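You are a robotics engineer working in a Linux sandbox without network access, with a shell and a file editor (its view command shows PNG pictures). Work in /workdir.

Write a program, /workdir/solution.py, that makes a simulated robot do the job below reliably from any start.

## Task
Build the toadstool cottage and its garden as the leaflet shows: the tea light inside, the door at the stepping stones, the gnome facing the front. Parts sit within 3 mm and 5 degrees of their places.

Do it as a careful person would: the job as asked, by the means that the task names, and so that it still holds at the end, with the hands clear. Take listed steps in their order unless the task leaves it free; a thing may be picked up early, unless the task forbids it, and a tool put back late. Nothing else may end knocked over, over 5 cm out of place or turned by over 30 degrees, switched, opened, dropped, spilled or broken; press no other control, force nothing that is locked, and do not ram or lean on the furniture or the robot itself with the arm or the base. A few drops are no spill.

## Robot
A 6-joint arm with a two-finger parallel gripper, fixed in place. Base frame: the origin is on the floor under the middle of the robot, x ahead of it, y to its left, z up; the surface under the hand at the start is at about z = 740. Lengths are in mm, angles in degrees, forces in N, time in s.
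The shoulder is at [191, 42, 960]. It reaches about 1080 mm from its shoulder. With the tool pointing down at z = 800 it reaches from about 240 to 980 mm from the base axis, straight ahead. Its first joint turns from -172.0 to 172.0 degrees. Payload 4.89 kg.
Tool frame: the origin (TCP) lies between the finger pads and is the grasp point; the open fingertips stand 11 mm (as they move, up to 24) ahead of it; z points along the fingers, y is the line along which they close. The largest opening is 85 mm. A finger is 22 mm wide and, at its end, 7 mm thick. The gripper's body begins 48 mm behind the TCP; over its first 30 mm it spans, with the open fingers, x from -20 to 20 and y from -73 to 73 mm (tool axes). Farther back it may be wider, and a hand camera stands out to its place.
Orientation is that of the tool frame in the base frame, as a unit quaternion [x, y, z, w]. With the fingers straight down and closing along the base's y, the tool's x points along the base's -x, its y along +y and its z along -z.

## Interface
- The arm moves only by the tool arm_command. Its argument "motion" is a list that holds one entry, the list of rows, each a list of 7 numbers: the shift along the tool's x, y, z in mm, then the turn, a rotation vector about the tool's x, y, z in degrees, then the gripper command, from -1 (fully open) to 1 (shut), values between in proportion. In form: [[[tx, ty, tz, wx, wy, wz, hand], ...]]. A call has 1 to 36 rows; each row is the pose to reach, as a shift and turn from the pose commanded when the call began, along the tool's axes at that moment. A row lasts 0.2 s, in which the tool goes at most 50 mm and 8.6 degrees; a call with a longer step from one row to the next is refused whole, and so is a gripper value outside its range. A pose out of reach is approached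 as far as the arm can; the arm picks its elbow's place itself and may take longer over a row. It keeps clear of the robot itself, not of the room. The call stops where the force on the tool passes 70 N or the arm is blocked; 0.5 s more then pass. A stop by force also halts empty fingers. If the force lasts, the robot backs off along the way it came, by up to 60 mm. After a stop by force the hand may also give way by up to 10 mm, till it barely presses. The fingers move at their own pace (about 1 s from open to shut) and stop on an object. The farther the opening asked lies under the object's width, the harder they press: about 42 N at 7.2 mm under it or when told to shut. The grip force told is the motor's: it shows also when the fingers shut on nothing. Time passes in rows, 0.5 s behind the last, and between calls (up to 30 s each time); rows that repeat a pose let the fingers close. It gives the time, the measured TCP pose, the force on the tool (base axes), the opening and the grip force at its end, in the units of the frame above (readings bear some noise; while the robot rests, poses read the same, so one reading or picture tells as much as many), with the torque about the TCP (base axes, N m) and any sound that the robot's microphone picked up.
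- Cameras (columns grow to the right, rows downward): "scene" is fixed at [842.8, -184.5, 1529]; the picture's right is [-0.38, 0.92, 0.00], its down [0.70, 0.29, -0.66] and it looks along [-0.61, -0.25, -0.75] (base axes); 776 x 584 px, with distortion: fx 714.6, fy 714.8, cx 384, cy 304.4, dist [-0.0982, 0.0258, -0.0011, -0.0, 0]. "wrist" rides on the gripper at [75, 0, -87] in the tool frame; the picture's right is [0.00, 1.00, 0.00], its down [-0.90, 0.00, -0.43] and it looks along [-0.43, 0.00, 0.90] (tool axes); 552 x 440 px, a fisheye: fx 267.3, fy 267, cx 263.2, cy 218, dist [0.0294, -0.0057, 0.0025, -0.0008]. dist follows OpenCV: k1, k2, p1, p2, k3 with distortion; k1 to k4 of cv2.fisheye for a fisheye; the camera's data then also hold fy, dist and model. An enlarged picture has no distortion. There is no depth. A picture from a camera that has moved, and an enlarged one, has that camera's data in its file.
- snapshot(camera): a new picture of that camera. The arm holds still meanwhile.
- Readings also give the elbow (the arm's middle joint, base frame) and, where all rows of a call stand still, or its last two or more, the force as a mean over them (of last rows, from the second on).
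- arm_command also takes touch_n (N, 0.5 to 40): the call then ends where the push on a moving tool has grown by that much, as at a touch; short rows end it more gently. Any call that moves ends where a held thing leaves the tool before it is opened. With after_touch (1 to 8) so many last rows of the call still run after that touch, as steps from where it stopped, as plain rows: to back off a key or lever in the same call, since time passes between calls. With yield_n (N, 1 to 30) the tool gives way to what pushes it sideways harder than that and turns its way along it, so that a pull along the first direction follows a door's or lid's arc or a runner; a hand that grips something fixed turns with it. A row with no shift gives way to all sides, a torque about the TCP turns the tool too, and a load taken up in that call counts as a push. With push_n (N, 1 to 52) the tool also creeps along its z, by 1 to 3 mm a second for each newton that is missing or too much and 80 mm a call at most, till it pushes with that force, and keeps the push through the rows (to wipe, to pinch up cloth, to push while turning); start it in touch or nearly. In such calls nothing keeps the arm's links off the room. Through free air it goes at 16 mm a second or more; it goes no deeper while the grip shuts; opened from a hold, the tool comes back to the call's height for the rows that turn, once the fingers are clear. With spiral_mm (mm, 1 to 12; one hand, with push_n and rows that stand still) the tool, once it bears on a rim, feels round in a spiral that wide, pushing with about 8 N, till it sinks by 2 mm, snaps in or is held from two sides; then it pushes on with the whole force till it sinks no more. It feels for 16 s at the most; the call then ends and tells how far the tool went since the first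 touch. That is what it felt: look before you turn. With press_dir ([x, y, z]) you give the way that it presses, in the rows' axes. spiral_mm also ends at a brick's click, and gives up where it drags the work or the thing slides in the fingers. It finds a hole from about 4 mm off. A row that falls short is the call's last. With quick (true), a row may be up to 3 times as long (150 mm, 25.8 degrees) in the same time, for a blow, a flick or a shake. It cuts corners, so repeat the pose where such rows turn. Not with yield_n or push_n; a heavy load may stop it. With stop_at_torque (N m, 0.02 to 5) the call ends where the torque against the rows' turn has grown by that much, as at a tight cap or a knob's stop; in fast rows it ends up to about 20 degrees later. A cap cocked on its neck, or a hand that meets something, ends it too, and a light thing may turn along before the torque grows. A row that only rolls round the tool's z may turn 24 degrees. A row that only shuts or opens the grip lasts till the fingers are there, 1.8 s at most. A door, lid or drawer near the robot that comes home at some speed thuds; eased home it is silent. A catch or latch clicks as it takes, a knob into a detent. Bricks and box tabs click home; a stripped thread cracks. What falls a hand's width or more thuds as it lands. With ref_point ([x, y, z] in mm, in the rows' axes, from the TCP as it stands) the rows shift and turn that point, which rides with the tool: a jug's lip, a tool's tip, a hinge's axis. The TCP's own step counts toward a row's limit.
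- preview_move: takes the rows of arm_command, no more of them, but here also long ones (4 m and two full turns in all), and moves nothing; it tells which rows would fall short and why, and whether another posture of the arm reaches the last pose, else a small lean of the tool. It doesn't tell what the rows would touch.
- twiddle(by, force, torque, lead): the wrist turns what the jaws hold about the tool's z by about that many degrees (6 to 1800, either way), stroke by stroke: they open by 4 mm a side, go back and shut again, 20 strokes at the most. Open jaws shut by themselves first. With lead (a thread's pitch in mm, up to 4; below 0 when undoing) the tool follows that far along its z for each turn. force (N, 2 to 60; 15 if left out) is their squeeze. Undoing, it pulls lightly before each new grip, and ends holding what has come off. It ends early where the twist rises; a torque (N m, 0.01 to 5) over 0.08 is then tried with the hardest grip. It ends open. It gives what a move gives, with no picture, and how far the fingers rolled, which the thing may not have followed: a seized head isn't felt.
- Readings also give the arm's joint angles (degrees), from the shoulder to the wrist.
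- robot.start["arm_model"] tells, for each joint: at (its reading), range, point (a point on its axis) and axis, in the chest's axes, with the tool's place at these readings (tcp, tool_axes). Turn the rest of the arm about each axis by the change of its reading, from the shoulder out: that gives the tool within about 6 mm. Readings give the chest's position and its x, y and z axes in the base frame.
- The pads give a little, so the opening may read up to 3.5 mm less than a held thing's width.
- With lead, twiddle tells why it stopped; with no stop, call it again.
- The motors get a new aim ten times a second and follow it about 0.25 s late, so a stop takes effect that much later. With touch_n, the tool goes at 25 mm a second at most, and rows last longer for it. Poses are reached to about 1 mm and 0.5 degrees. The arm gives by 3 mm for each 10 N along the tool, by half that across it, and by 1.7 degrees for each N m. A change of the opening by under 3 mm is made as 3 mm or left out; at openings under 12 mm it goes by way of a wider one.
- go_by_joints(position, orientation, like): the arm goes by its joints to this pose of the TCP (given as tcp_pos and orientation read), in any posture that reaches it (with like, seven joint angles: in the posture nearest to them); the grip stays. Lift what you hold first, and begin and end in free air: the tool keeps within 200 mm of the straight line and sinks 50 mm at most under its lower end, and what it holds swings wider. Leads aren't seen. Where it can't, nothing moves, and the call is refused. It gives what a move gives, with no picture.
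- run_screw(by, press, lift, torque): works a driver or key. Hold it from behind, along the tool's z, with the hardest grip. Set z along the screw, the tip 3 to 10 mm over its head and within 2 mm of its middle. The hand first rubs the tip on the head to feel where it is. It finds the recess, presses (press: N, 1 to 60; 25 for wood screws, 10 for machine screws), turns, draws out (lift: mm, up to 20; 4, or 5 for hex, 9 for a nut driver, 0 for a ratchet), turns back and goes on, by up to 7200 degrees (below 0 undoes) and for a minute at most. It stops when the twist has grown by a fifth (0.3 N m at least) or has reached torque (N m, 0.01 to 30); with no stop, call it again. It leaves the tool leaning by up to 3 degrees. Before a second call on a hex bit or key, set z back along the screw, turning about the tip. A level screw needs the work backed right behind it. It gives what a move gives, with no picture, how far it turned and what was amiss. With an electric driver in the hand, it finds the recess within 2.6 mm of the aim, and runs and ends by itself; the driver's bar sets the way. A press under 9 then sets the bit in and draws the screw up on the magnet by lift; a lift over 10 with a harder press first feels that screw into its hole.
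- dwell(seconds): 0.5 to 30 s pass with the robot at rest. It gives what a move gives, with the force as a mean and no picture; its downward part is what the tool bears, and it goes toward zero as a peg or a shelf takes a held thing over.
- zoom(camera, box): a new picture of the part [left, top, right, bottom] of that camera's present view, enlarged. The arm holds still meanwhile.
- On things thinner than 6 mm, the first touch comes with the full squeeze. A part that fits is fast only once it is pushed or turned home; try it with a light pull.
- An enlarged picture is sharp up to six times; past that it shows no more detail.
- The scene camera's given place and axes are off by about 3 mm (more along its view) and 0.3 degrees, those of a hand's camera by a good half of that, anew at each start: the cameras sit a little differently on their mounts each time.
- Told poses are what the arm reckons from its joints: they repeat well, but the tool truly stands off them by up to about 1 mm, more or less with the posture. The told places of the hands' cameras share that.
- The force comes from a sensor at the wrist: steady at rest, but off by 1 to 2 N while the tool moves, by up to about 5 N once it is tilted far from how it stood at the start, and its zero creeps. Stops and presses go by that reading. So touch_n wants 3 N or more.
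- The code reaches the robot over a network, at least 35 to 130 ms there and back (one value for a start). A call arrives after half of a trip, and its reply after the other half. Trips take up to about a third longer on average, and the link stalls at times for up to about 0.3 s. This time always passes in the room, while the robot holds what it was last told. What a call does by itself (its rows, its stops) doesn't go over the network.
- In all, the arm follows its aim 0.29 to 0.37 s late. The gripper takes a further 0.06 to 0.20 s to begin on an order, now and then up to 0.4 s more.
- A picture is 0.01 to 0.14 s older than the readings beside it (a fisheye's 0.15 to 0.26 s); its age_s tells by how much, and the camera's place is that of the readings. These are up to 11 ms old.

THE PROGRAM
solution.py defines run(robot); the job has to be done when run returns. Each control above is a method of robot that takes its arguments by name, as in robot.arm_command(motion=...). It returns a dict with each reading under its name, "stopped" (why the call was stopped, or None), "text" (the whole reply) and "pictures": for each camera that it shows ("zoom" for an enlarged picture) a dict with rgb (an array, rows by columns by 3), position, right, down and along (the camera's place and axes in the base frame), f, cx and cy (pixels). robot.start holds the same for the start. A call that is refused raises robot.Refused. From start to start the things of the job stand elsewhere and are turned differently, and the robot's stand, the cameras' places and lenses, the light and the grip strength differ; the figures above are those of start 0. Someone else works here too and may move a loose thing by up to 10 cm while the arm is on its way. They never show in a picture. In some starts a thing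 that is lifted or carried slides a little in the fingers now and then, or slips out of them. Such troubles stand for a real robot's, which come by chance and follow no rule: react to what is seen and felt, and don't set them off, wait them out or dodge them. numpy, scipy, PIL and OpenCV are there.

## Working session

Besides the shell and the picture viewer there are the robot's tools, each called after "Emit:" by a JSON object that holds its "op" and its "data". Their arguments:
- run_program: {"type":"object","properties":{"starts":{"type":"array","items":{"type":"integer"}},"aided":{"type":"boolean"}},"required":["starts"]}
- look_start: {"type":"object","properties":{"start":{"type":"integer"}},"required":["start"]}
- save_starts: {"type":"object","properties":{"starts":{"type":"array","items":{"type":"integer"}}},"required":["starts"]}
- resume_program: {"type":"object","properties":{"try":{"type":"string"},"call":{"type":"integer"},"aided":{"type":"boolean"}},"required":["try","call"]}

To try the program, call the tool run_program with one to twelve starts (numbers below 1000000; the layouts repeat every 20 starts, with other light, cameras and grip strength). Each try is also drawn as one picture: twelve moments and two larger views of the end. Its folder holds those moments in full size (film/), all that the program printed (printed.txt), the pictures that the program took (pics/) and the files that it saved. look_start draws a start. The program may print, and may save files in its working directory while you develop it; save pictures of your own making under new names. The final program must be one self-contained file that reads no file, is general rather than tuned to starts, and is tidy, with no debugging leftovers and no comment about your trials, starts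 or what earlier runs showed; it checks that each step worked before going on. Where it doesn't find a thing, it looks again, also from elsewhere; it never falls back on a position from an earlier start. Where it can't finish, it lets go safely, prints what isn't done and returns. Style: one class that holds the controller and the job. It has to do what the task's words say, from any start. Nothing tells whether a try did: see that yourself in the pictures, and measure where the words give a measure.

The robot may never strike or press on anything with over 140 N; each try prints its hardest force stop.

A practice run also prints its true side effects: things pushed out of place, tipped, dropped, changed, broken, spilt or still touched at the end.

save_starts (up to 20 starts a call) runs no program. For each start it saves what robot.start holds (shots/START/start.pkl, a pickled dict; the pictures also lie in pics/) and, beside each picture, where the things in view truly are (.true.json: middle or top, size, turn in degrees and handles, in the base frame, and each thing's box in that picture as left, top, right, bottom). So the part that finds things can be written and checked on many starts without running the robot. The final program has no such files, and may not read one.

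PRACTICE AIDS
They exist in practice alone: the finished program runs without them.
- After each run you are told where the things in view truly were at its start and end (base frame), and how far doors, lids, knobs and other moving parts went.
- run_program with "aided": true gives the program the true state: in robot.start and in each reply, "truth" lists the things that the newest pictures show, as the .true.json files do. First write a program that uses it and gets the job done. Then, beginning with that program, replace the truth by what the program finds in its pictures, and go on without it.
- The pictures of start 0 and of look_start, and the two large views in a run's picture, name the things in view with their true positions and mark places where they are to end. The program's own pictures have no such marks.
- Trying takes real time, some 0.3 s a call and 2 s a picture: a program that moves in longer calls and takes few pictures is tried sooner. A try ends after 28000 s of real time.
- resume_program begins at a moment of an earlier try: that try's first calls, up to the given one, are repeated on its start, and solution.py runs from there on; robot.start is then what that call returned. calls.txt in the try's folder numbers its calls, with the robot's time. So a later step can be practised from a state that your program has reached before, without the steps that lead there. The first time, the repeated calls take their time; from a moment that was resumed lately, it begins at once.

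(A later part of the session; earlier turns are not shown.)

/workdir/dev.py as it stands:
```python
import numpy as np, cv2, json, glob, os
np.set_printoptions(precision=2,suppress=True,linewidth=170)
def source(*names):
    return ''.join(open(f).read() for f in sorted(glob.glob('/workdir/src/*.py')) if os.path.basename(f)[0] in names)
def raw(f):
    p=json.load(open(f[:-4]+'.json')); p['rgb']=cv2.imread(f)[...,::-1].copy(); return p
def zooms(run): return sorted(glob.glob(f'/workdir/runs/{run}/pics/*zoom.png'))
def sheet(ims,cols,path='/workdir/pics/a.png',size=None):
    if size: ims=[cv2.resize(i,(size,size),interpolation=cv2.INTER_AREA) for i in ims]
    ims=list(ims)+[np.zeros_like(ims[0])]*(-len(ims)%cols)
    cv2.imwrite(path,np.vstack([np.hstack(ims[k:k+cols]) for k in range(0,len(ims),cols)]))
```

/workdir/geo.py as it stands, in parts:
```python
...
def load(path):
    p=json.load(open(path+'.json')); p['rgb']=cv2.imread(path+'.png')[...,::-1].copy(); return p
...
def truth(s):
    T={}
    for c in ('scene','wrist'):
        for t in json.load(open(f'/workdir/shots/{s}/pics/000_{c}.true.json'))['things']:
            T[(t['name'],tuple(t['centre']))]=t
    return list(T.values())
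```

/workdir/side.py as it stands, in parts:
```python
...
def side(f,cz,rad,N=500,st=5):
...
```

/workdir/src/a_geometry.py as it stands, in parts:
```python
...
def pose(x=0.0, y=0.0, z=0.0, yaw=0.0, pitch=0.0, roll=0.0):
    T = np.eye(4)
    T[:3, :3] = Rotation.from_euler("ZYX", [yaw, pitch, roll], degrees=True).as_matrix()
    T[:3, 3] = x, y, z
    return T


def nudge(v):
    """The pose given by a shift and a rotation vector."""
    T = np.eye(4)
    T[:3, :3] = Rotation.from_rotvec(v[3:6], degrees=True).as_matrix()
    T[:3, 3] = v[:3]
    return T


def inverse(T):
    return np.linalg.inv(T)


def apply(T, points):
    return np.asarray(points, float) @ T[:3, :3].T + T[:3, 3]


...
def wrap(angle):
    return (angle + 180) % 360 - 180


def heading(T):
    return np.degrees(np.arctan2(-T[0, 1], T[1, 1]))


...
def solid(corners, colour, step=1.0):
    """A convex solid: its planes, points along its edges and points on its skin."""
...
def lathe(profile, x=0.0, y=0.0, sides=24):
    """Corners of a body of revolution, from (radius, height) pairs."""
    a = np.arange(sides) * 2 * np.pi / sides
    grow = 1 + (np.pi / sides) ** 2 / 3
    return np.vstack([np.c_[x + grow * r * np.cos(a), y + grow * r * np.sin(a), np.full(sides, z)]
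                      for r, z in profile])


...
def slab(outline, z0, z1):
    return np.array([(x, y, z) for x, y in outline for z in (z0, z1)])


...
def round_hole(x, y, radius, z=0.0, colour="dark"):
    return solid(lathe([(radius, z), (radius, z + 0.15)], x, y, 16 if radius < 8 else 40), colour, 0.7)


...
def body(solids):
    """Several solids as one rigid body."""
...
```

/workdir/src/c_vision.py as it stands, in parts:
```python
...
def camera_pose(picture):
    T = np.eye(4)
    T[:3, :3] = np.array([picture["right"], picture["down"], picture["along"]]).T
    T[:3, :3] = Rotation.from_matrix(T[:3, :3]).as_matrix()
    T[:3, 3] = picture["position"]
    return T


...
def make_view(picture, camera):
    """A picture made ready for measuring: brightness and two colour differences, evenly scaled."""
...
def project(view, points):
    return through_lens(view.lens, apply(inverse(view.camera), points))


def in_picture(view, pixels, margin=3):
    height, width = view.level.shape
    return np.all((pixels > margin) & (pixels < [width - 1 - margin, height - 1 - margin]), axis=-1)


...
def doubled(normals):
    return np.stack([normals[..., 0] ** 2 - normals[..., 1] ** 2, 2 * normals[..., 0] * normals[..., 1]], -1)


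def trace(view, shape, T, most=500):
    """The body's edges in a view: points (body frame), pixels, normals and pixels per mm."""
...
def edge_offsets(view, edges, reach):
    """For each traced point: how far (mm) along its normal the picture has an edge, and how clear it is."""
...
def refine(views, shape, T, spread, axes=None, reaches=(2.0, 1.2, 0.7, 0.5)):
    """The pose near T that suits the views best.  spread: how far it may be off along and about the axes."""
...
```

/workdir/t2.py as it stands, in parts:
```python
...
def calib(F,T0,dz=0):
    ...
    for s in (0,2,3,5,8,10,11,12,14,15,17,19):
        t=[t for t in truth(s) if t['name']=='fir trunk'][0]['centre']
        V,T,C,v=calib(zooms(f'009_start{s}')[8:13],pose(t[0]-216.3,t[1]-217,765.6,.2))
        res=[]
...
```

View /workdir/pics/a.png

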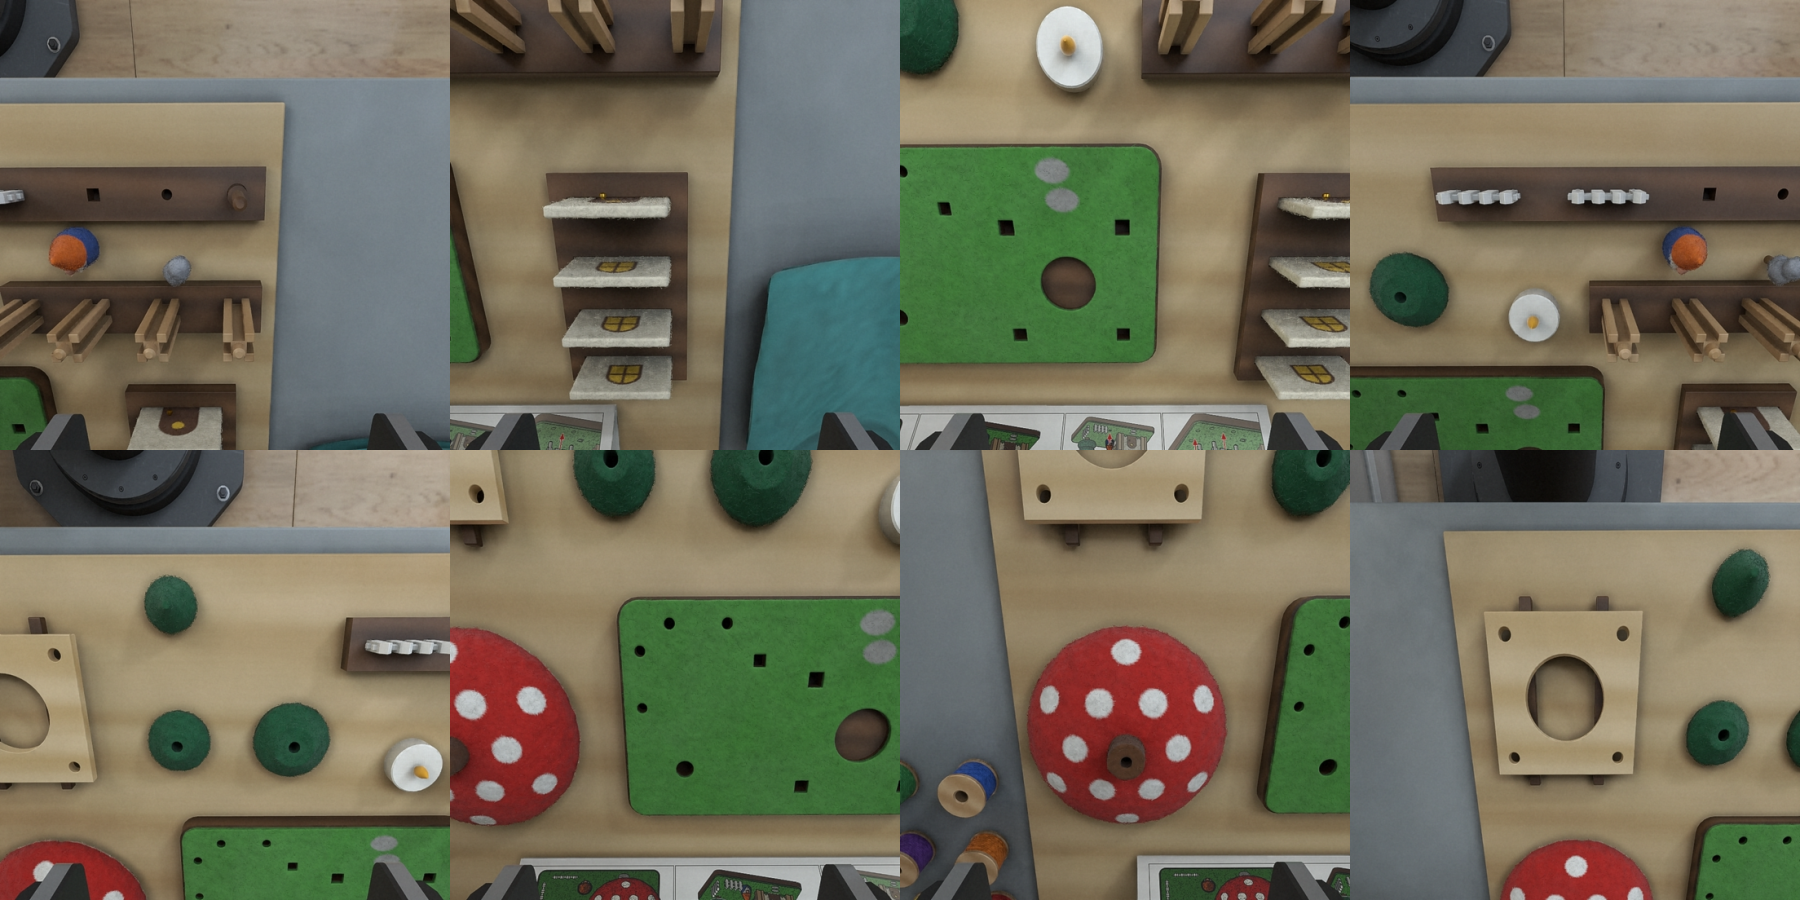

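```bash
cd /workdir && python -c "
from dev import *
from side import side
D='runs/008_start1/'
L=[('roof_a',45,75),('tea_a',15,25),('large_a',15,30),('mid_a',15,28),('top_a',12,22),('fence_a',35,28),('fence_b',35,28),('gnome_a',20,36)]
sheet([side(D+n+'.npz',cz,r,N=450) for n,cz,r in L],4,'pics/b.png')
F=zooms('010_start18')
sheet([(255*(cv2.imread(f)/255.)**.8).astype(np.uint8) for f in F[5:21]],8,size=240)
"
```

```text
(no output)
```

View /workdir/pics/b.png

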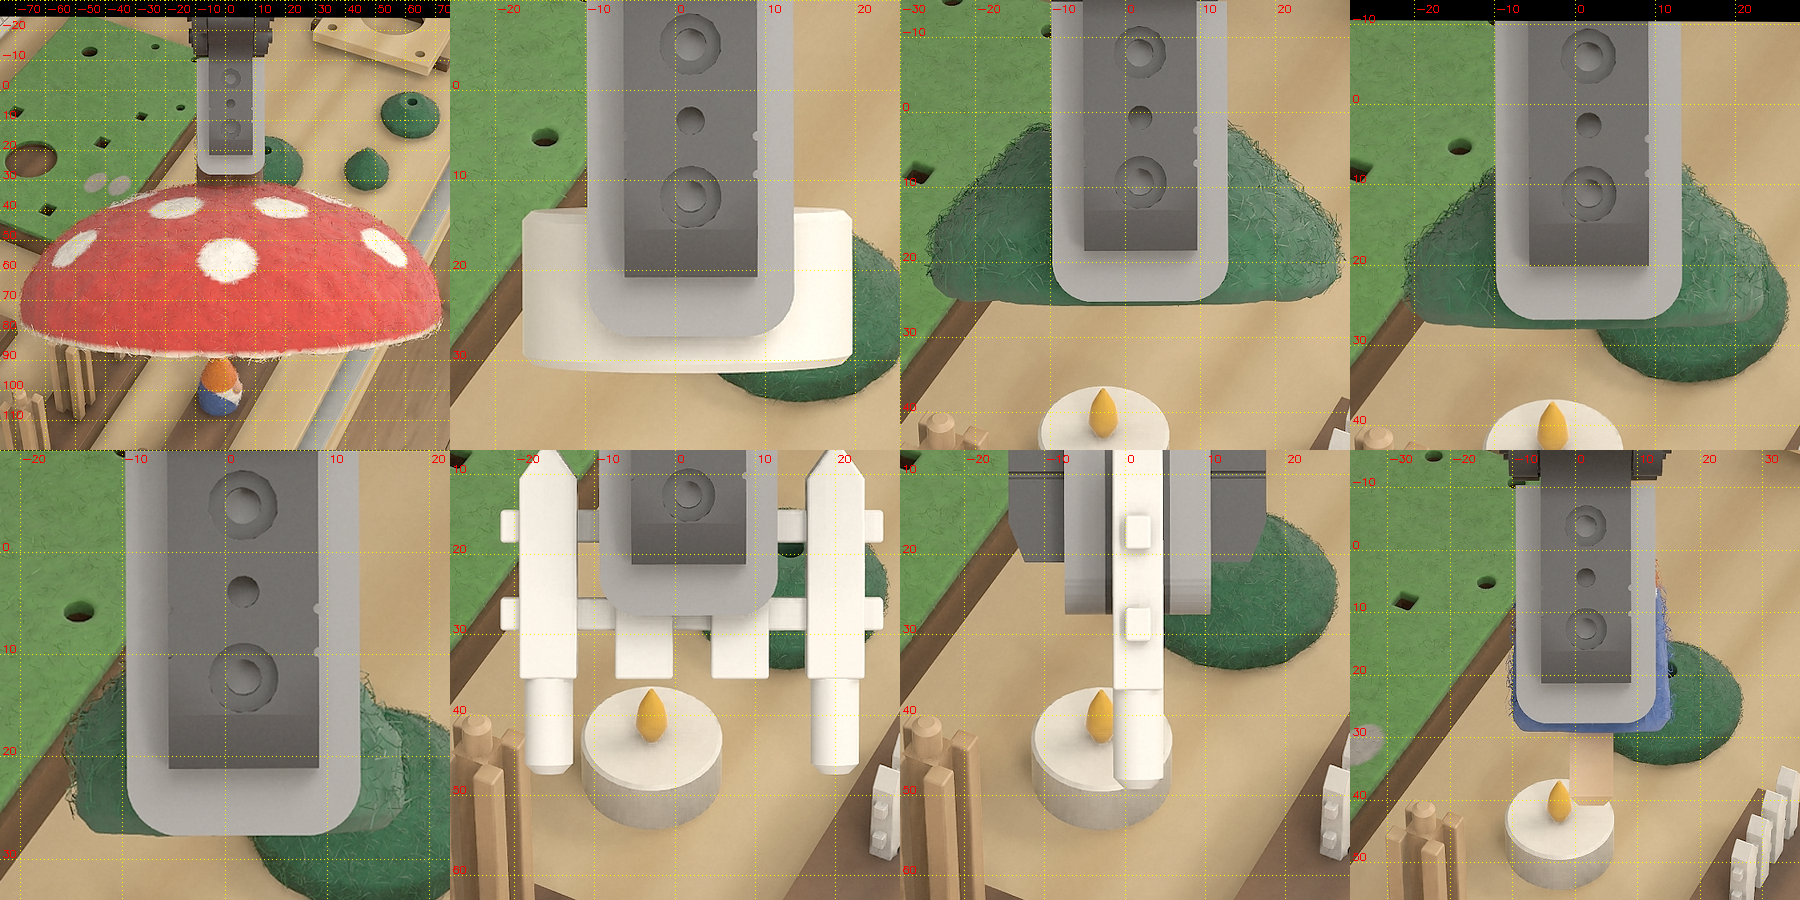

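View /workdir/pics/a.png

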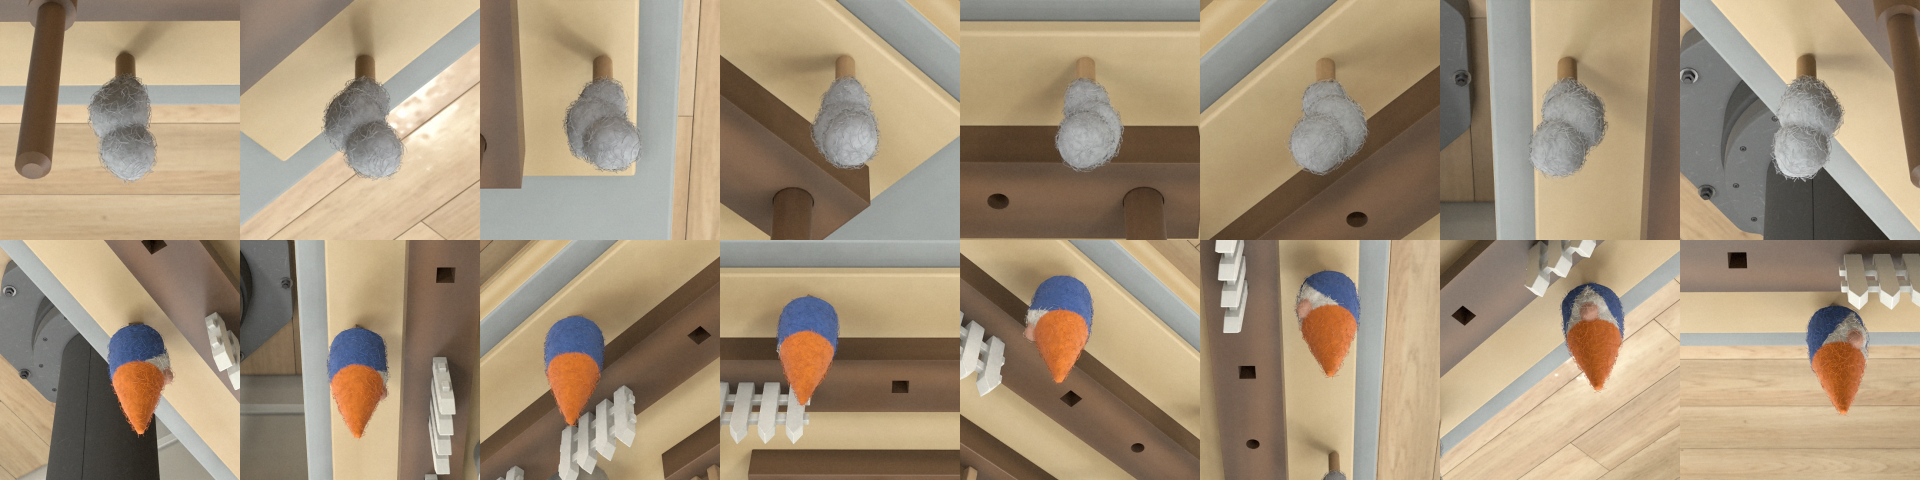

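```bash
cd /workdir && cat > t3.py <<'EOF'
from t2 import *
import pickle, sys
from geo import truth
def pfit(build,p,sets,spread,pspread=1.,reaches=(3,2,1.2,.8,.6),free=None):
    """sets: list of [views,T]; fits shape params and poses"""
    p=dict(p); keys=free or list(p); n=len(keys); spread=np.array(spread,float); fr=np.flatnonzero(spread>0); m=len(fr)
    for reach in reaches:
        sh=body(build(**p)); alt=[body(build(**{**p,k:p[k]+.3})) for k in keys]
        J=[];O=[];W=[]
        for si,(V,T) in enumerate(sets):
            for v in V:
                e=trace(v,sh,T,1500)
                if len(e.points)<8: continue
                off,cl=edge_offsets(v,e,reach); Jr=np.zeros((len(off),n+m*len(sets)))
                for k,a in enumerate(alt):
                    e2=trace(v,a,T,9000)
                    d,i=cKDTree(np.c_[e2.pixels,doubled(e2.normals)*6]).query(np.c_[e.pixels,doubled(e.normals)*6])
                    Jr[:,k]=np.sum((e2.pixels[i]-e.pixels)*e2.normals[i],1)*np.sign(np.sum(e2.normals[i]*e.normals,1))/e.scale/.3*(d/e.scale<1.6)
                for k,f in enumerate(fr):
                    Jr[:,n+m*si+k]=np.sum((project(v,apply(T@nudge(np.eye(6)[f]*.01),e.points))-e.pixels)*e.normals,1)/.01/e.scale
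                J.append(np.clip(Jr,-3,3));O.append(off);W.append(cl/(.09+1/e.scale**2)*.3)
        J=np.vstack(J);O=np.concatenate(O);W=np.concatenate(W); st=np.zeros(J.shape[1])
        pr=np.r_[[pspread]*n,np.tile(spread[fr],len(sets))]
        for wd in reach*np.array([1,.6,.4,.3]):
            w=W/(1+((O-J@st)/max(wd,.2))**2)**2
            st=np.linalg.solve(J.T@(J*w[:,None])+np.diag(pr**-2.),J.T@(w*O))
        for k,key in enumerate(keys): p[key]=round(p[key]+st[k],2)
        for si,s in enumerate(sets):
            v=np.zeros(6); v[fr]=st[n+m*si:n+m*si+m]; s[1]=s[1]@nudge(v)
    return p
def survey(s):
    f=f'/tmp/sv{s}.pkl'
    F=zooms(f'009_start{s}')
    if not os.path.exists(f):
        t=[t for t in truth(s) if t['name']=='fir trunk'][0]['centre']
        V,T,C,v=calib(F[8:13],pose(t[0]-216.3,t[1]-217,765.6,.2)); pickle.dump((T,C),open(f,'wb'))
    T,C=pickle.load(open(f,'rb'))
    return [make_view(p,camera_pose(p)@C) for p in map(raw,F)],T,C
def tr(s,name): return sorted([t for t in truth(s) if name in t['name']],key=lambda t:t['centre'])
def crop(v,sh,T,size=400,extra=()):
    c=project(v,apply(T,sh.middle)); r=sh.radius*1.15*v.lens['f']/apply(inverse(v.camera)@T,sh.middle)[2]
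    k=size/2/r; im=cv2.warpAffine((255*(v.rgb/255)**.75).astype(np.uint8)[...,::-1],np.array([[k,0,size/2-k*c[0]],[0,k,size/2-k*c[1]]]),(size,size),flags=cv2.INTER_CUBIC)
    for s_,T_ in [(sh,T),*extra]:
        for p in (trace(v,s_,T_,3000).pixels-c)*k+size/2: cv2.circle(im,(int(p[0]*8),int(p[1]*8)),5,(255,0,255),-1,cv2.LINE_AA,3)
    return im
def seeing(V,sh,T,m=30): return [v for v in V if in_picture(v,project(v,apply(T,sh.middle)),m)]
def rounded(x0,x1,y0,y1,r):
    a=np.radians(np.arange(0,91,15))
    return [(cx+sx*r*np.cos(t),cy+sy*r*np.sin(t)) for cx,sx in((x0+r,-1),(x1-r,1)) for cy,sy in((y0+r,-1),(y1-r,1)) for t in a]
S=(0,2,3,5,8,10,11,12,14,15,17,19)
EOF
cat > t4.py <<'EOF'
from t3 import *
D={s:survey(s) for s in S}
for s in S:
    T=D[s][1]; print(s,T[:2,3],round(heading(T),2))
    for n in ('trunk','post','wall','frame'):
        print('   ',n,[(tuple(np.round(np.array(t['centre'][:2])-T[:2,3],1).tolist()),t.get('yaw',t.get('turn'))) for t in tr(s,n)][::3])
print(tr(0,'frame'))
def plate(x0,x1,y0,y1,r): return [solid(slab(rounded(x0,x1,y0,y1,r),-19,0),'lawn',2.5)]
print(pfit(plate,dict(x0=-166,x1=62,y0=-66,y1=84,r=11),[[D[s][0],D[s][1]] for s in S[:3]],[0]*6,5,(6,4,2,1)))
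EOF
python t4.py
```

```text
0 [ 322.95 -563.05] 0.21
    trunk [((216.0, 217.1), -180.0)]
    post [((66.0, 138.1), -180.0), ((216.0, 139.1), -180.0)]
    wall [((172.0, -62.9), -180.0), ((172.0, 51.1), -180.0)]
    frame [((-279.0, 172.1), -180.0)]
2 [ 322.49 -713.34] 0.17
    trunk [((216.5, 217.3), -180.0)]
    post [((66.5, 138.3), -180.0), ((216.5, 139.3), -180.0)]
    wall [((172.5, -62.7), -180.0), ((172.5, 51.3), -180.0)]
    frame [((-278.5, 172.3), -180.0)]
3 [ 269.46 -764.94] 0.1
    trunk [((219.5, 218.9), -180.0)]
    post [((69.5, 139.9), -180.0), ((219.5, 140.9), -180.0)]
    wall [((175.5, -61.1), -180.0), ((175.5, 52.9), -180.0)]
    frame [((-275.5, 173.9), -180.0)]
5 [ 371.91 -666.39] 0.22
    trunk [((217.1, 220.4), -180.0)]
    post [((67.1, 141.4), -180.0), ((217.1, 142.4), -180.0)]
    wall [((173.1, -59.6), -180.0), ((173.1, 54.4), -180.0)]
    frame [((-277.9, 175.4), -180.0)]
8 [ 373.44 -664.67] 0.11
    trunk [((215.6, 218.7), -180.0)]
    post [((65.6, 139.7), -180.0), ((215.6, 140.7), -180.0)]
    wall [((171.6, -61.3), -180.0), ((171.6, 52.7), -180.0)]
    frame [((-279.4, 173.7), -180.0)]
10 [ 270.72 -615.86] 0.23
    trunk [((218.3, 219.9), -180.0)]
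    post [((68.3, 140.9), -180.0), ((218.3, 141.9), -180.0)]
    wall [((174.3, -60.1), -180.0), ((174.3, 53.9), -180.0)]
    frame [((-276.7, 174.9), -180.0)]
11 [ 320.75 -713.08] 0.21
    trunk [((218.2, 217.1), -180.0)]
    post [((68.2, 138.1), -180.0), ((218.2, 139.1), -180.0)]
    wall [((174.2, -62.9), -180.0), ((174.2, 51.1), -180.0)]
    frame [((-276.8, 172.1), -180.0)]
12 [ 371.49 -663.42] 0.11
    trunk [((217.5, 217.4), -180.0)]
    post [((67.5, 138.4), -180.0), ((217.5, 139.4), -180.0)]
    wall [((173.5, -62.6), -180.0), ((173.5, 51.4), -180.0)]
    frame [((-277.5, 172.4), -180.0)]
14 [ 370.93 -715.63] 0.14
    trunk [((218.1, 219.6), -180.0)]
    post [((68.1, 140.6), -180.0), ((218.1, 141.6), -180.0)]
    wall [((174.1, -60.4), -180.0), ((174.1, 53.6), -180.0)]
    frame [((-276.9, 174.6), -180.0)]
15 [ 370.35 -664.25] 0.21
    trunk [((218.6, 218.2), -180.0)]
    post [((68.6, 139.2), -180.0), ((218.6, 140.2), -180.0)]
    wall [((174.6, -61.8), -180.0), ((174.6, 52.2), -180.0)]
    frame [((-276.4, 173.2), -180.0)]
17 [ 370.86 -613.09] 0.18
    trunk [((218.1, 217.1), -180.0)]
    post [((68.1, 138.1), -180.0), ((218.1, 139.1), -180.0)]
    wall [((174.1, -62.9), -180.0), ((174.1, 51.1), -180.0)]
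    frame [((-276.9, 172.1), -180.0)]
19 [ 323.66 -613.66] 0.15
    trunk [((215.3, 217.7), -180.0)]
    post [((65.3, 138.7), -180.0), ((215.3, 139.7), -180.0)]
    wall [((171.3, -62.3), -180.0), ((171.3, 51.7), -180.0)]
    frame [((-279.7, 172.7), -180.0)]
[{'name': 'square ceiling frame', 'centre': [44.0, -391.0, 761.0], 'size': [100.0, 100.0, 10.0], 'yaw': -180.0, 'tilt': 0, 'foot_top_z': [756.0, 766.0], 'box': [167, -90, 280, -13]}]
{'x0': np.float64(-165.06), 'x1': np.float64(61.1), 'y0': np.float64(-61.01), 'y1': np.float64(85.32), 'r': np.float64(11.52)}
```

```bash
cd /workdir && cat > t4.py <<'EOF'
from t3 import *
D={s:survey(s) for s in S[:6]}
def show(p): return {k:float(v) for k,v in p.items()}
ims=[]
def do(name,build,p,Ts,spread,ps=1.5,reaches=(4,3,2,1.2,.8,.6),free=None,n=2):
    sh=body(build(**p)); sets=[[seeing(D[s][0],sh,T,-20),T] for s,T in Ts]
    q=pfit(build,p,sets,spread,ps,reaches,free); print(name,show(q))
    for (s,T),(V,T2) in zip(Ts,sets): print('    ',s,len(V),(T2-T)[:3,3],round(wrap(heading(T2)-heading(T)),2))
    sh=body(build(**q)); 
    L=[(v,T) for V,T in sets for v in seeing(V,sh,T,90)]
    for v,T in L[:n]: ims.append(crop(v,sh,T))
    return q
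def at(s,name,z,k=0,d=(0,0)):
    t=tr(s,name)[k]; return s,pose(t['centre'][0]+d[0],t['centre'][1]+d[1],z,t['yaw']+180)
if __name__=='__main__':
    def frame(h,r,r2,d): return [solid(box((-h,h),(-h,h),(0,10)),'wood',1.5),round_hole(0,0,r,10)]+[round_hole(x,y,r2,10) for x in(-d,d) for y in(-d,d)]
    do('frame',frame,dict(h=50,r=28,r2=4.2,d=38),[at(s,'frame',756.4) for s in D],[2,2,2,0,0,1])
    def rack(x0,x1,y0,y1,h): return [solid(box((x0,x1),(y0,y1),(0,h)),'rack',2)]
    do('long',rack,dict(x0=-270,x1=18,y0=-16,y1=16,h=15),[at(s,'trunk',746.6) for s in D],[0]*6,4,(6,4,3,2,1,.6))
    do('postrack',rack,dict(x0=-18,x1=168,y0=-18,y1=18,h=15),[at(s,'post',746.6) for s in D],[0]*6,4,(6,4,3,2,1,.6))
    do('wallrack',rack,dict(x0=-45,x1=45,y0=-132,y1=18,h=15),[at(s,'door',746.6) for s in D],[0]*6,4,(8,6,4,3,2,1,.6))
    def tea(r,h,fr,ft): return [solid(lathe([(r-.7,0),(r,.7),(r,h-.7),(r-.7,h)],sides=32),'white'),solid(lathe([(2,h+1),(fr,h+6),(fr-1,h+11),(.6,ft)],sides=12),'flame')]
    do('tea',tea,dict(r=18.2,h=17,fr=4,ft=34),[at(s,'tea',746.6) for s in D],[2,2,0,0,0,0])
    def tier(r,h1,rt,h,rh): return [solid(lathe([(r-1.5,0),(r,1.5),(r,h1),(rt,h)],sides=32),'fir'),round_hole(0,0,rh,h)]
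    do('large',tier,dict(r=27,h1=7,rt=11,h=22,rh=4),[at(s,'large',746.6) for s in D],[2,2,0,0,0,0],free=['r','rt','h','rh'])
    do('mid',tier,dict(r=22,h1=7,rt=9,h=20,rh=4),[at(s,'middle',746.6) for s in D],[2,2,0,0,0,0],free=['r','rt','h','rh'])
    def top(r,h1,rt,h): return [solid(lathe([(r-1.5,0),(r,1.5),(r,h1),(rt,h)],sides=32),'fir')]
    do('top',top,dict(r=16,h1=7,rt=1,h=28),[at(s,'top fir',746.6) for s in D],[2,2,0,0,0,0],free=['r','rt','h','h1'])
    def wall(w,h): return [solid(box((-w,w),(-3,3),(0,h)),'cream',1.5)]
    do('wall',wall,dict(w=33,h=64),[at(s,'door',749.6) for s in D],[2,2,0,0,0,1])
    sheet(ims,6,size=320)
EOF
time python t4.py
```

```text
frame {'h': 49.93, 'r': 26.89, 'r2': 3.79, 'd': 38.0}
     0 2 [ 1.14  2.1  -0.78] 0.2
     2 2 [ 0.08  1.89 -1.46] 0.17
     3 2 [-2.05  0.38 -0.57] 0.1
     5 2 [ 0.14 -1.17 -0.94] 0.2
     8 2 [ 1.8   0.65 -0.84] 0.15
     10 2 [-1.05 -0.75 -0.5 ] 0.25
long {'x0': -272.71, 'x1': 20.8, 'y0': -19.5, 'y1': 15.19, 'h': -5.97}
     0 2 [0. 0. 0.] 0.0
     2 2 [0. 0. 0.] 0.0
     3 2 [0. 0. 0.] 0.0
     5 2 [0. 0. 0.] 0.0
     8 2 [0. 0. 0.] 0.0
     10 2 [0. 0. 0.] 0.0
postrack {'x0': -18.15, 'x1': 169.62, 'y0': -16.76, 'y1': 19.93, 'h': 13.5}
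     0 4 [0. 0. 0.] 0.0
     2 4 [0. 0. 0.] 0.0
     3 4 [0. 0. 0.] 0.0
     5 4 [0. 0. 0.] 0.0
     8 4 [0. 0. 0.] 0.0
     10 4 [0. 0. 0.] 0.0
wallrack {'x0': -46.06, 'x1': 45.86, 'y0': -135.72, 'y1': 16.98, 'h': 8.48}
     0 4 [0. 0. 0.] 0.0
     2 4 [0. 0. 0.] 0.0
     3 4 [0. 0. 0.] 0.0
     5 4 [0. 0. 0.] 0.0
     8 4 [0. 0. 0.] 0.0
     10 4 [0. 0. 0.] 0.0
tea {'r': 18.19, 'h': 17.29, 'fr': 3.86, 'ft': 34.69}
     0 4 [0.83 1.88 0.  ] 0.0
     2 3 [0.53 1.86 0.  ] 0.0
     3 4 [-2.12  0.01  0.  ] 0.0
     5 2 [-0.48 -1.26  0.  ] 0.0
     8 4 [1.95 0.62 0.  ] 0.0
     10 3 [-1.77 -0.73  0.  ] 0.0
large {'r': 27.67, 'h1': 7.0, 'rt': 11.0, 'h': 22.13, 'rh': 3.76}
     0 4 [1.34 1.64 0.  ] 0.0
     2 4 [0.6  1.49 0.  ] 0.0
     3 4 [-1.92 -0.35  0.  ] 0.0
     5 4 [ 0.24 -1.49  0.  ] 0.0
     8 4 [1.7  0.01 0.  ] 0.0
     10 5 [-1.65 -1.03  0.  ] 0.0
mid {'r': 22.67, 'h1': 7.0, 'rt': 9.0, 'h': 19.68, 'rh': 3.76}
     0 4 [1.36 1.27 0.  ] 0.0
     2 2 [0.09 1.32 0.  ] 0.0
     3 2 [-2.33 -0.17  0.  ] 0.0
     5 4 [ 0.36 -1.97  0.  ] 0.0
     8 2 [1.55 0.09 0.  ] 0.0
     10 2 [-1.71 -1.17  0.  ] 0.0
top {'r': 16.29, 'h1': 8.72, 'rt': 1.0, 'h': 28.0}
     0 2 [0.73 1.7  0.  ] 0.0
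     2 2 [0.63 1.52 0.  ] 0.0
     3 2 [-2.55 -0.1   0.  ] 0.0
     5 2 [-0.21 -1.45  0.  ] 0.0
     8 2 [1.81 0.35 0.  ] 0.0
     10 2 [-1.73 -1.05  0.  ] 0.0
wall {'w': 32.9, 'h': 63.32}
     0 4 [1.03 1.77 0.  ] 0.45
     2 4 [0.69 1.55 0.  ] 0.26
     3 4 [-2.74 -0.57  0.  ] -0.02
     5 4 [ 0.01 -1.71  0.  ] 0.56
     8 4 [1.49 0.21 0.  ] 0.57
     10 4 [-1.68 -0.97  0.  ] 0.08
real	0m21.985s
user	0m22.151s
sys	0m0.900s
```

View /workdir/pics/a.png

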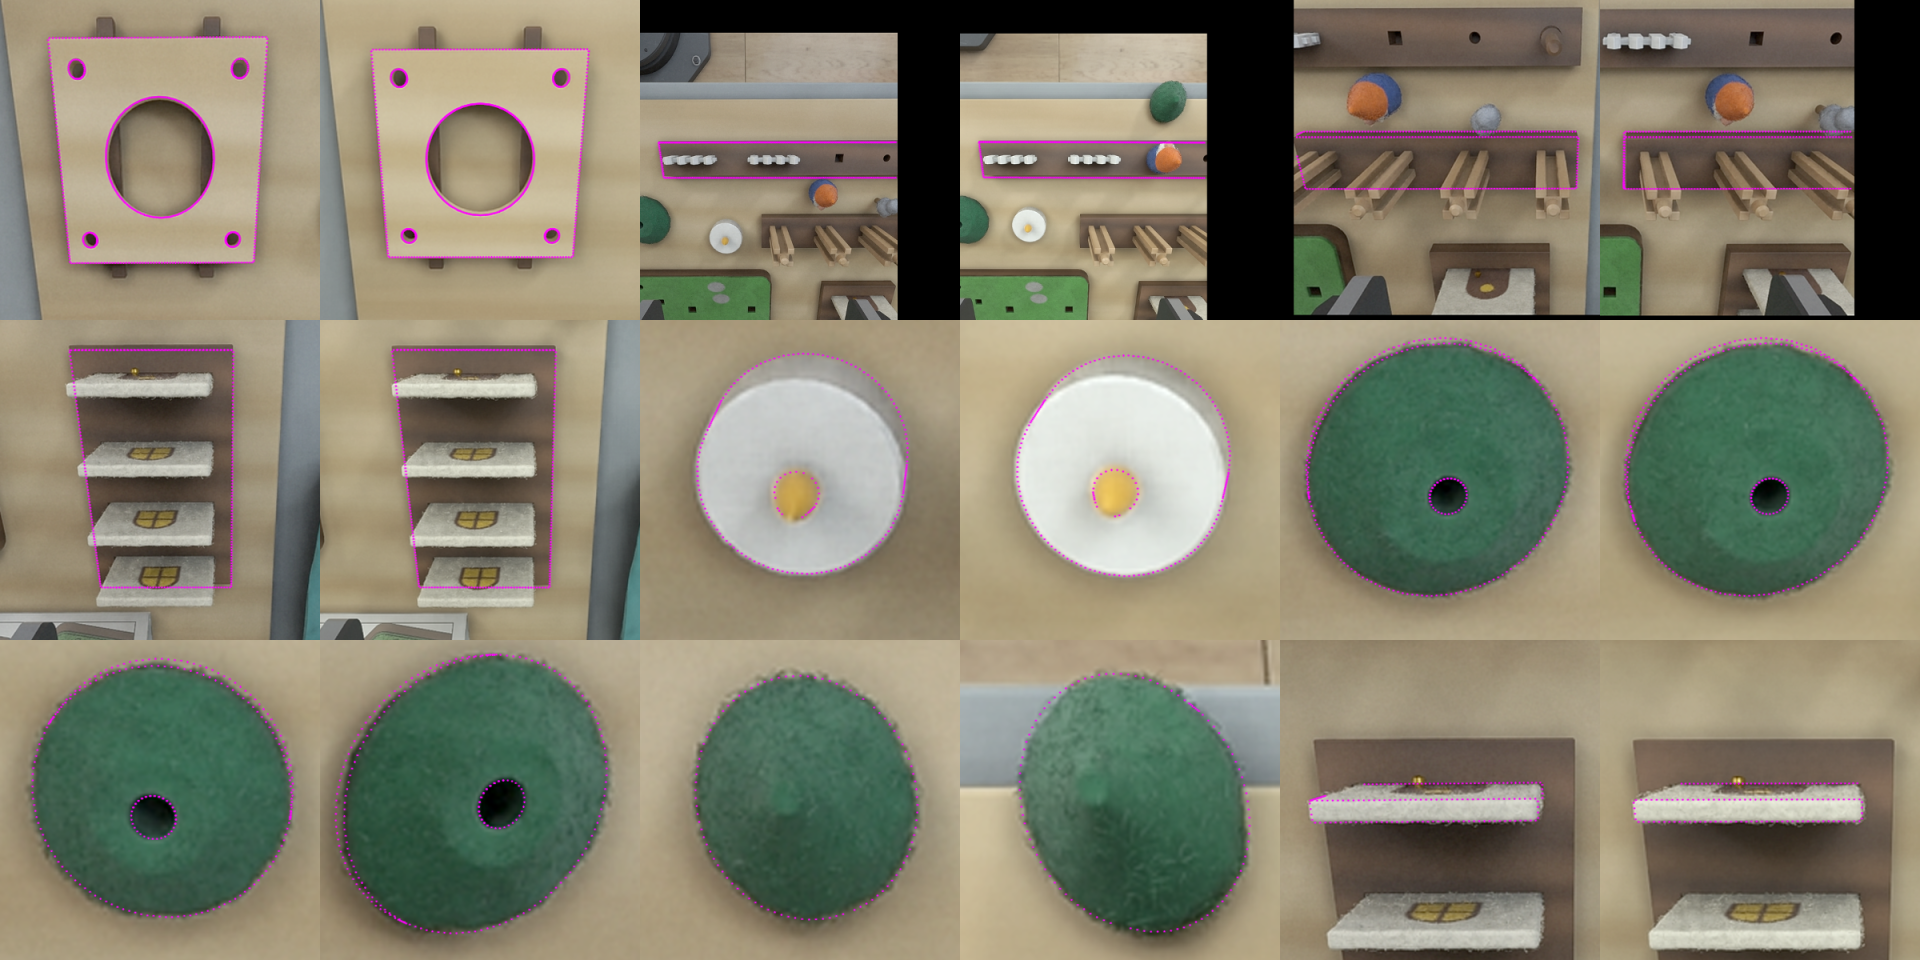

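```bash
cd /workdir && cat > t5.py <<'EOF'
from t3 import *
sh=body(holes)
for s in S[:6]:
    V,T,C=survey(s); out=[]
    for v in V:
        if len(trace(v,sh,T).points)>100:
            out.append((refine([v],sh,T,[3,3,0,0,0,0],reaches=(3,2,1,.6))-T)[:2,3])
    print(s,C[:3,3],Rotation.from_matrix(C[:3,:3]).as_rotvec(degrees=True)); print('   ',np.array(out).T)
EOF
python t5.py; cat runs/009_start3/log.txt | cut -c1-150 | head -20; grep TOUCH runs/009_*/log.txt; ls runs/009_start3/ runs/009_start3/pics | head -20
```

```text
0 [ 0.28  0.44 -0.11] [-0.13 -0.02  0.18]
    [[-0.28 -0.46 -0.34  0.01  0.   -0.13  0.02 -0.3   0.03  0.06 -0.01]
 [-0.02 -0.12  0.09 -0.01 -0.24 -0.06  0.03 -0.26  0.03  0.02 -0.02]]
2 [-0.1   1.08  0.44] [-0.12 -0.01 -0.1 ]
    [[-0.26 -0.82 -0.43 -0.16 -0.23 -0.83 -0.07  0.05 -0.11  0.15 -0.01]
 [ 0.14  0.07 -0.19 -0.38 -0.28 -0.19 -0.08  0.02  0.03 -0.09  0.05]]
3 [ 1.06  0.32 -3.02] [-0.1   0.12  0.19]
    [[-0.4  -0.73 -0.16  0.1   0.14 -0.03  0.07 -0.03  0.09  0.12 -0.07]
 [ 0.01 -0.15 -0.38 -0.3  -0.37 -0.39  0.03  0.01 -0.08  0.07 -0.02]]
5 [-1.07  0.85 -0.18] [-0.21  0.03 -0.07]
    [[-0.32 -0.52 -0.03  0.38 -0.1   0.02  0.07 -0.19  0.09  0.21 -0.08]
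 [-0.03  0.21 -0.04 -0.05  0.11 -0.06 -0.02  0.03  0.03 -0.12  0.03]]
8 [0.23 0.7  0.87] [-0.11  0.01 -0.04]
    [[-0.13 -0.26 -0.22 -0.51  0.11 -0.07 -0.02  0.01 -0.04 -0.15  0.1 ]
 [ 0.05  0.63 -0.28 -0.68 -0.15 -0.18 -0.07  0.02  0.02 -0.09  0.06]]
10 [-0.76  0.6  -0.38] [-0.09 -0.   -0.05]
    [[-0.77 -0.47 -0.29 -0.23 -0.13  0.01  0.11  0.   -0.13 -0.1   0.04]
 [ 0.11  0.24  0.05 -0.14  0.22  0.11 -0.01  0.03 -0.03  0.01  0.01]]
plate [ 220.61288673 -753.8642291   765.        ] 31288
go [ 391.9 -430.  1000. ] err [ 0.  -0.1  0.4] [0. 0. 0.] None 1.9 [-66.6, 8.1, 0.0, 102.5, 110.5, 90.0, -66.5] [-0.3, 0.3, -0.3] 85.3 []
go [ 480.6 -603.9  950. ] err [-0.41 -0.04  0.1 ] [ 0.16  0.   -0.16] None 5.5 [-65.7, 35.7, 0.0, 71.0, 106.7, 90.0, 24.5] [-0.5, 0.5, -0.4] 85.3 []
zoom [142, 55, 386, 250] 493.8 273.7 428.7
go [ 480.6 -763.9  950. ] err [ 0.29 -0.24 -0.2 ] [ 0.16  0.   -0.16] None 7.5 [-70.0, 60.8, 0.0, 25.7, 86.3, 90.0, 20.2] [-0.2, 0.2, 0.2] 85.3 []
zoom [141, 54, 385, 250] 493.0 276.3 429.9
go [ 310.6 -763.9  950. ] err [ 0.19 -0.24  0.2 ] [ 0.16  0.   -0.16] None 9.6 [-81.4, 46.1, 0.0, 53.1, 99.1, 90.0, 8.7] [0.2, -0.1, -0.1] 85.3 []
zoom [141, 54, 385, 250] 493.0 276.3 429.9
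go [ 310.6 -603.9  950. ] err [-0.01 -0.04  0.1 ] [ 0.    0.   -0.16] None 11.7 [-79.3, 25.0, 0.0, 88.0, 112.9, 90.0, 10.9] [-0.3, -0.3, -0.1] 85.3 []
zoom [141, 54, 385, 249] 493.0 276.3 430.9
go [ 140.6 -603.9  950. ] err [-0.41 -0.34 -0.4 ] [ 0.08 -0.08 -0.16] None 13.7 [-95.1, 19.4, 0.0, 96.1, 115.4, 89.9, -5.0] [0.4, 0.1, -0.3] 85.3 []
zoom [141, 54, 386, 250] 490.7 275.0 429.3
go [ 140.6 -763.9  950. ] err [ 0.29 -0.34  0.1 ] [ 0.08 -0.08 -0.16] None 15.8 [-94.0, 40.4, 0.0, 63.0, 103.4, 90.0, -3.8] [-0.3, 0.3, 0.1] 85.3 []
zoom [141, 54, 385, 249] 493.0 276.3 430.9
go [ 6.000e-01 -7.639e+02  9.500e+02] err [-0.01  0.46  0.  ] [ 0.08 -0.08 -0.16] None 17.9 [-104.5, 40.1, 0.0, 63.7, 103.7, 89.9, -14.3] [0.2, -0.4, 
zoom [141, 55, 385, 250] 493.8 276.3 428.7
go [ 6.000e-01 -6.239e+02  9.500e+02] err [ 0.29 -0.04 -0.4 ] [ 0.08 -0.08 -0.16] None 19.9 [-107.8, 21.6, 0.0, 93.1, 114.6, 89.9, -17.6] [0.1, -0.5, 
zoom [141, 54, 385, 250] 493.0 276.3 429.9
go [ 135.6 -753.9  870. ] err [ 0.19 -0.04 -0.5 ] [ 0.   -0.11  0.23] None 23.6 [-94.5, 42.7, 0.0, 71.5, 114.2, 89.9, 85.3] [-0.3, 0.2, 0.4] 85.3 []
zoom [153, 68, 375, 245] 562.9 273.5 432.6
runs/009_start0/log.txt:TOUCH [273.8, -553.7, 789.8] [-0.1, -0.4, 0.7]
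runs/009_start10/log.txt:TOUCH [214.3, -595.7, 789.5] [1.0, -0.6, 1.1]
runs/009_start11/log.txt:TOUCH [266.1, -710.5, 789.1] [0.3, -0.7, 0.9]
runs/009_start12/log.txt:TOUCH [326.5, -655.4, 790.1] [0.0, -0.2, 0.9]
runs/009_start14/log.txt:TOUCH [316.7, -699.6, 789.5] [-0.1, 0.7, 0.6]
runs/009_start15/log.txt:TOUCH [309.5, -652.0, 789.7] [0.3, 0.0, 0.6]
runs/009_start17/log.txt:TOUCH [322.6, -597.6, 789.8] [-0.6, 0.0, 1.2]
runs/009_start19/log.txt:TOUCH [269.7, -599.5, 789.3] [0.3, -0.2, 0.7]
runs/009_start2/log.txt:TOUCH [265.3, -704.2, 790.2] [0.2, -0.1, 0.8]
runs/009_start3/log.txt:TOUCH [221.2, -754.0, 788.6] [-0.2, -0.3, 0.8]
runs/009_start5/log.txt:TOUCH [312.0, -660.8, 789.6] [-0.1, 0.0, 1.0]
runs/009_start8/log.txt:TOUCH [323.2, -649.5, 789.9] [0.3, 0.1, 0.6]
runs/009_start3/:
calls.txt
film
film.png
log.txt
pics
printed.txt
solution.py

runs/009_start3/pics:
000_scene.json
000_scene.png
000_wrist.json
000_wrist.png
004_zoom.json
004_zoom.png
006_zoom.json
006_zoom.png
008_zoom.json
008_zoom.png
```

```bash
cd /workdir && cat > t6.py <<'EOF'
from t4 import *
import t4
def kit(s,x,y,z,yaw=0): return s,pose(D[s][1][0,3]+x,D[s][1][1,3]+y,z,yaw)
def rack(x0,x1,y0,y1,h): return [solid(box((x0,x1),(y0,y1),(0,h)),'rack',2)]
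def lrack(x0,x1,y0,y1,h,g,q): return rack(x0,x1,y0,y1,h)+[square_hole_z(g,0,4,h),round_hole(q,0,3.4,h)]
def square_hole_z(x,y,half,z): return solid(box((x - half, x + half), (y - half, y + half), (z, z+0.15)), "dark", 0.7)
import t3
t4.seeing=lambda V,sh,T,m=30:[v for v in V if len(trace(v,sh,T).points)>60] if m<0 else t3.seeing(V,sh,T,m)
do('long',lrack,dict(x0=-268,x1=17,y0=-16,y1=16,h=15,g=-91.5,q=-45.5),[kit(s,217.2,218.9,746.6) for s in D],[0]*6,2,(4,3,2,1,.6),free=['x0','x1','y0','y1','g','q'])
do('postrack',rack,dict(x0=-18,x1=168,y0=-18,y1=18,h=15),[kit(s,67.2,140.4,746.6) for s in D],[0]*6,2,(4,3,2,1,.6))
do('wallrack',rack,dict(x0=-45,x1=45,y0=-134,y1=19,h=15),[kit(s,173.2,52.9,746.6) for s in D],[0]*6,2,(4,3,2,1,.6))
def rails(d,w,l): return [solid(box((x-w,x+w),(-l,l),(0,9)),'rack',1) for x in (-d,d)]
def trunk(r,r2,h,H): return [solid(lathe([(r,0),(r,h)],sides=16),'bark'),solid(lathe([(r2,h),(r2,H-1),(r2-1,H)],sides=16),'bark')]
do('trunk',trunk,dict(r=5.9,r2=3.4,h=32,H=83),[kit(s,217.2,218.9,749.6) for s in D],[2,2,0,0,0,0],free=['H'])
def roof(r,z1,r2,r3,r4,zt,rc,H,rh):
    return [solid(lathe([(r-1,6),(r,8),(r-1,z1),(r2,27),(r3,38),(r4,47),(12,zt)],sides=48),'red',2),solid(lathe([(rc,zt-2),(rc,H)]),'bark'),round_hole(0,0,rh,H)]
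do('roof',roof,dict(r=70,z1=16,r2=63,r3=51,r4=33,zt=53,rc=11,H=74,rh=3.4),[at(s,'roof',746.6) for s in D],[2,2,0,0,0,0],free=['r','rc','H','rh','r2','r3'],n=4)
def fence(w,L,H):
    out=[]
    for x in(-18,-6,6,18): out.append(solid([(x+a,y,z) for a,z in((-w,12),(w,12),(-w,H-5),(w,H-5),(-.5,H),(.5,H)) for y in(-3,3)],'white'))
    for z in(20,31): out.append(solid(box((-L,L),(-1.5,1.5),(z-2,z+2)),'white'))
    return out
do('fence',fence,dict(w=3.6,L=24,H=42),[kit(s,59,218.9,749.6) for s in D],[2,2,0,0,0,1])
do('fence',fence,dict(w=3.6,L=24,H=42),[kit(s,-19,218.9,749.6) for s in D],[2,2,0,0,0,1])
def post(a,b,H,hb,rp):
    out=[solid(box((x*a,x*b),(y*a,y*b),(12,hb)),'post',1.5) for x in(-1,1) for y in(-1,1)]
    out+=[solid(box((-4.6,4.6),(-4.6,4.6),(12,hb)),'post',1.5),solid(lathe([(rp,hb),(rp,H-1),(rp-1,H)],sides=16),'post',.7)]
    return out
for k in range(4): do('post',post,dict(a=3.4,b=9,H=87,hb=78,rp=3.5),[kit(s,67.2+50*k,140.4,749.6) for s in list(D)[:3]],[2,2,0,0,0,1],n=1)
sheet(ims,5,size=380)
EOF
time python t6.py
```

```text
long {'x0': -268.06, 'x1': 18.22, 'y0': -16.66, 'y1': 15.41, 'h': 15.0, 'g': -91.69, 'q': -44.87}
     0 3 [0. 0. 0.] 0.0
     2 3 [0. 0. 0.] 0.0
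     3 3 [0. 0. 0.] 0.0
     5 3 [0. 0. 0.] 0.0
     8 3 [0. 0. 0.] 0.0
     10 3 [0. 0. 0.] 0.0
postrack {'x0': -17.94, 'x1': 168.37, 'y0': -17.34, 'y1': 18.0, 'h': 15.67}
     0 4 [0. 0. 0.] 0.0
     2 4 [0. 0. 0.] 0.0
     3 4 [0. 0. 0.] 0.0
     5 4 [0. 0. 0.] 0.0
     8 4 [0. 0. 0.] 0.0
     10 5 [0. 0. 0.] 0.0
wallrack {'x0': -45.48, 'x1': 44.68, 'y0': -132.79, 'y1': 17.6, 'h': 13.38}
     0 4 [0. 0. 0.] 0.0
     2 4 [0. 0. 0.] 0.0
     3 4 [0. 0. 0.] 0.0
     5 4 [0. 0. 0.] 0.0
     8 4 [0. 0. 0.] 0.0
     10 4 [0. 0. 0.] 0.0Traceback (most recent call last):
  File "/workdir/t6.py", line 14, in <module>
    do('trunk',trunk,dict(r=5.9,r2=3.4,h=32,H=83),[kit(s,217.2,218.9,749.6) for s in D],[2,2,0,0,0,0],free=['H'])
    ~~^^^^^^^^^^^^^^^^^^^^^^^^^^^^^^^^^^^^^^^^^^^^^^^^^^^^^^^^^^^^^^^^^^^^^^^^^^^^^^^^^^^^^^^^^^^^^^^^^^^^^^^^^^^
  File "/workdir/t4.py", line 7, in do
    q=pfit(build,p,sets,spread,ps,reaches,free); print(name,show(q))
  File "/workdir/t3.py", line 22, in pfit
    J=np.vstack(J);O=np.concatenate(O);W=np.concatenate(W); st=np.zeros(J.shape[1])
    return _nx.concatenate(arrs, 0, dtype=dtype, casting=casting)
           ~~~~~~~~~~~~~~~^^^^^^^^^^^^^^^^^^^^^^^^^^^^^^^^^^^^^^^
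ValueError: need at least one array to concatenate

real	0m9.024s
user	0m8.495s
sys	0m0.666s
```

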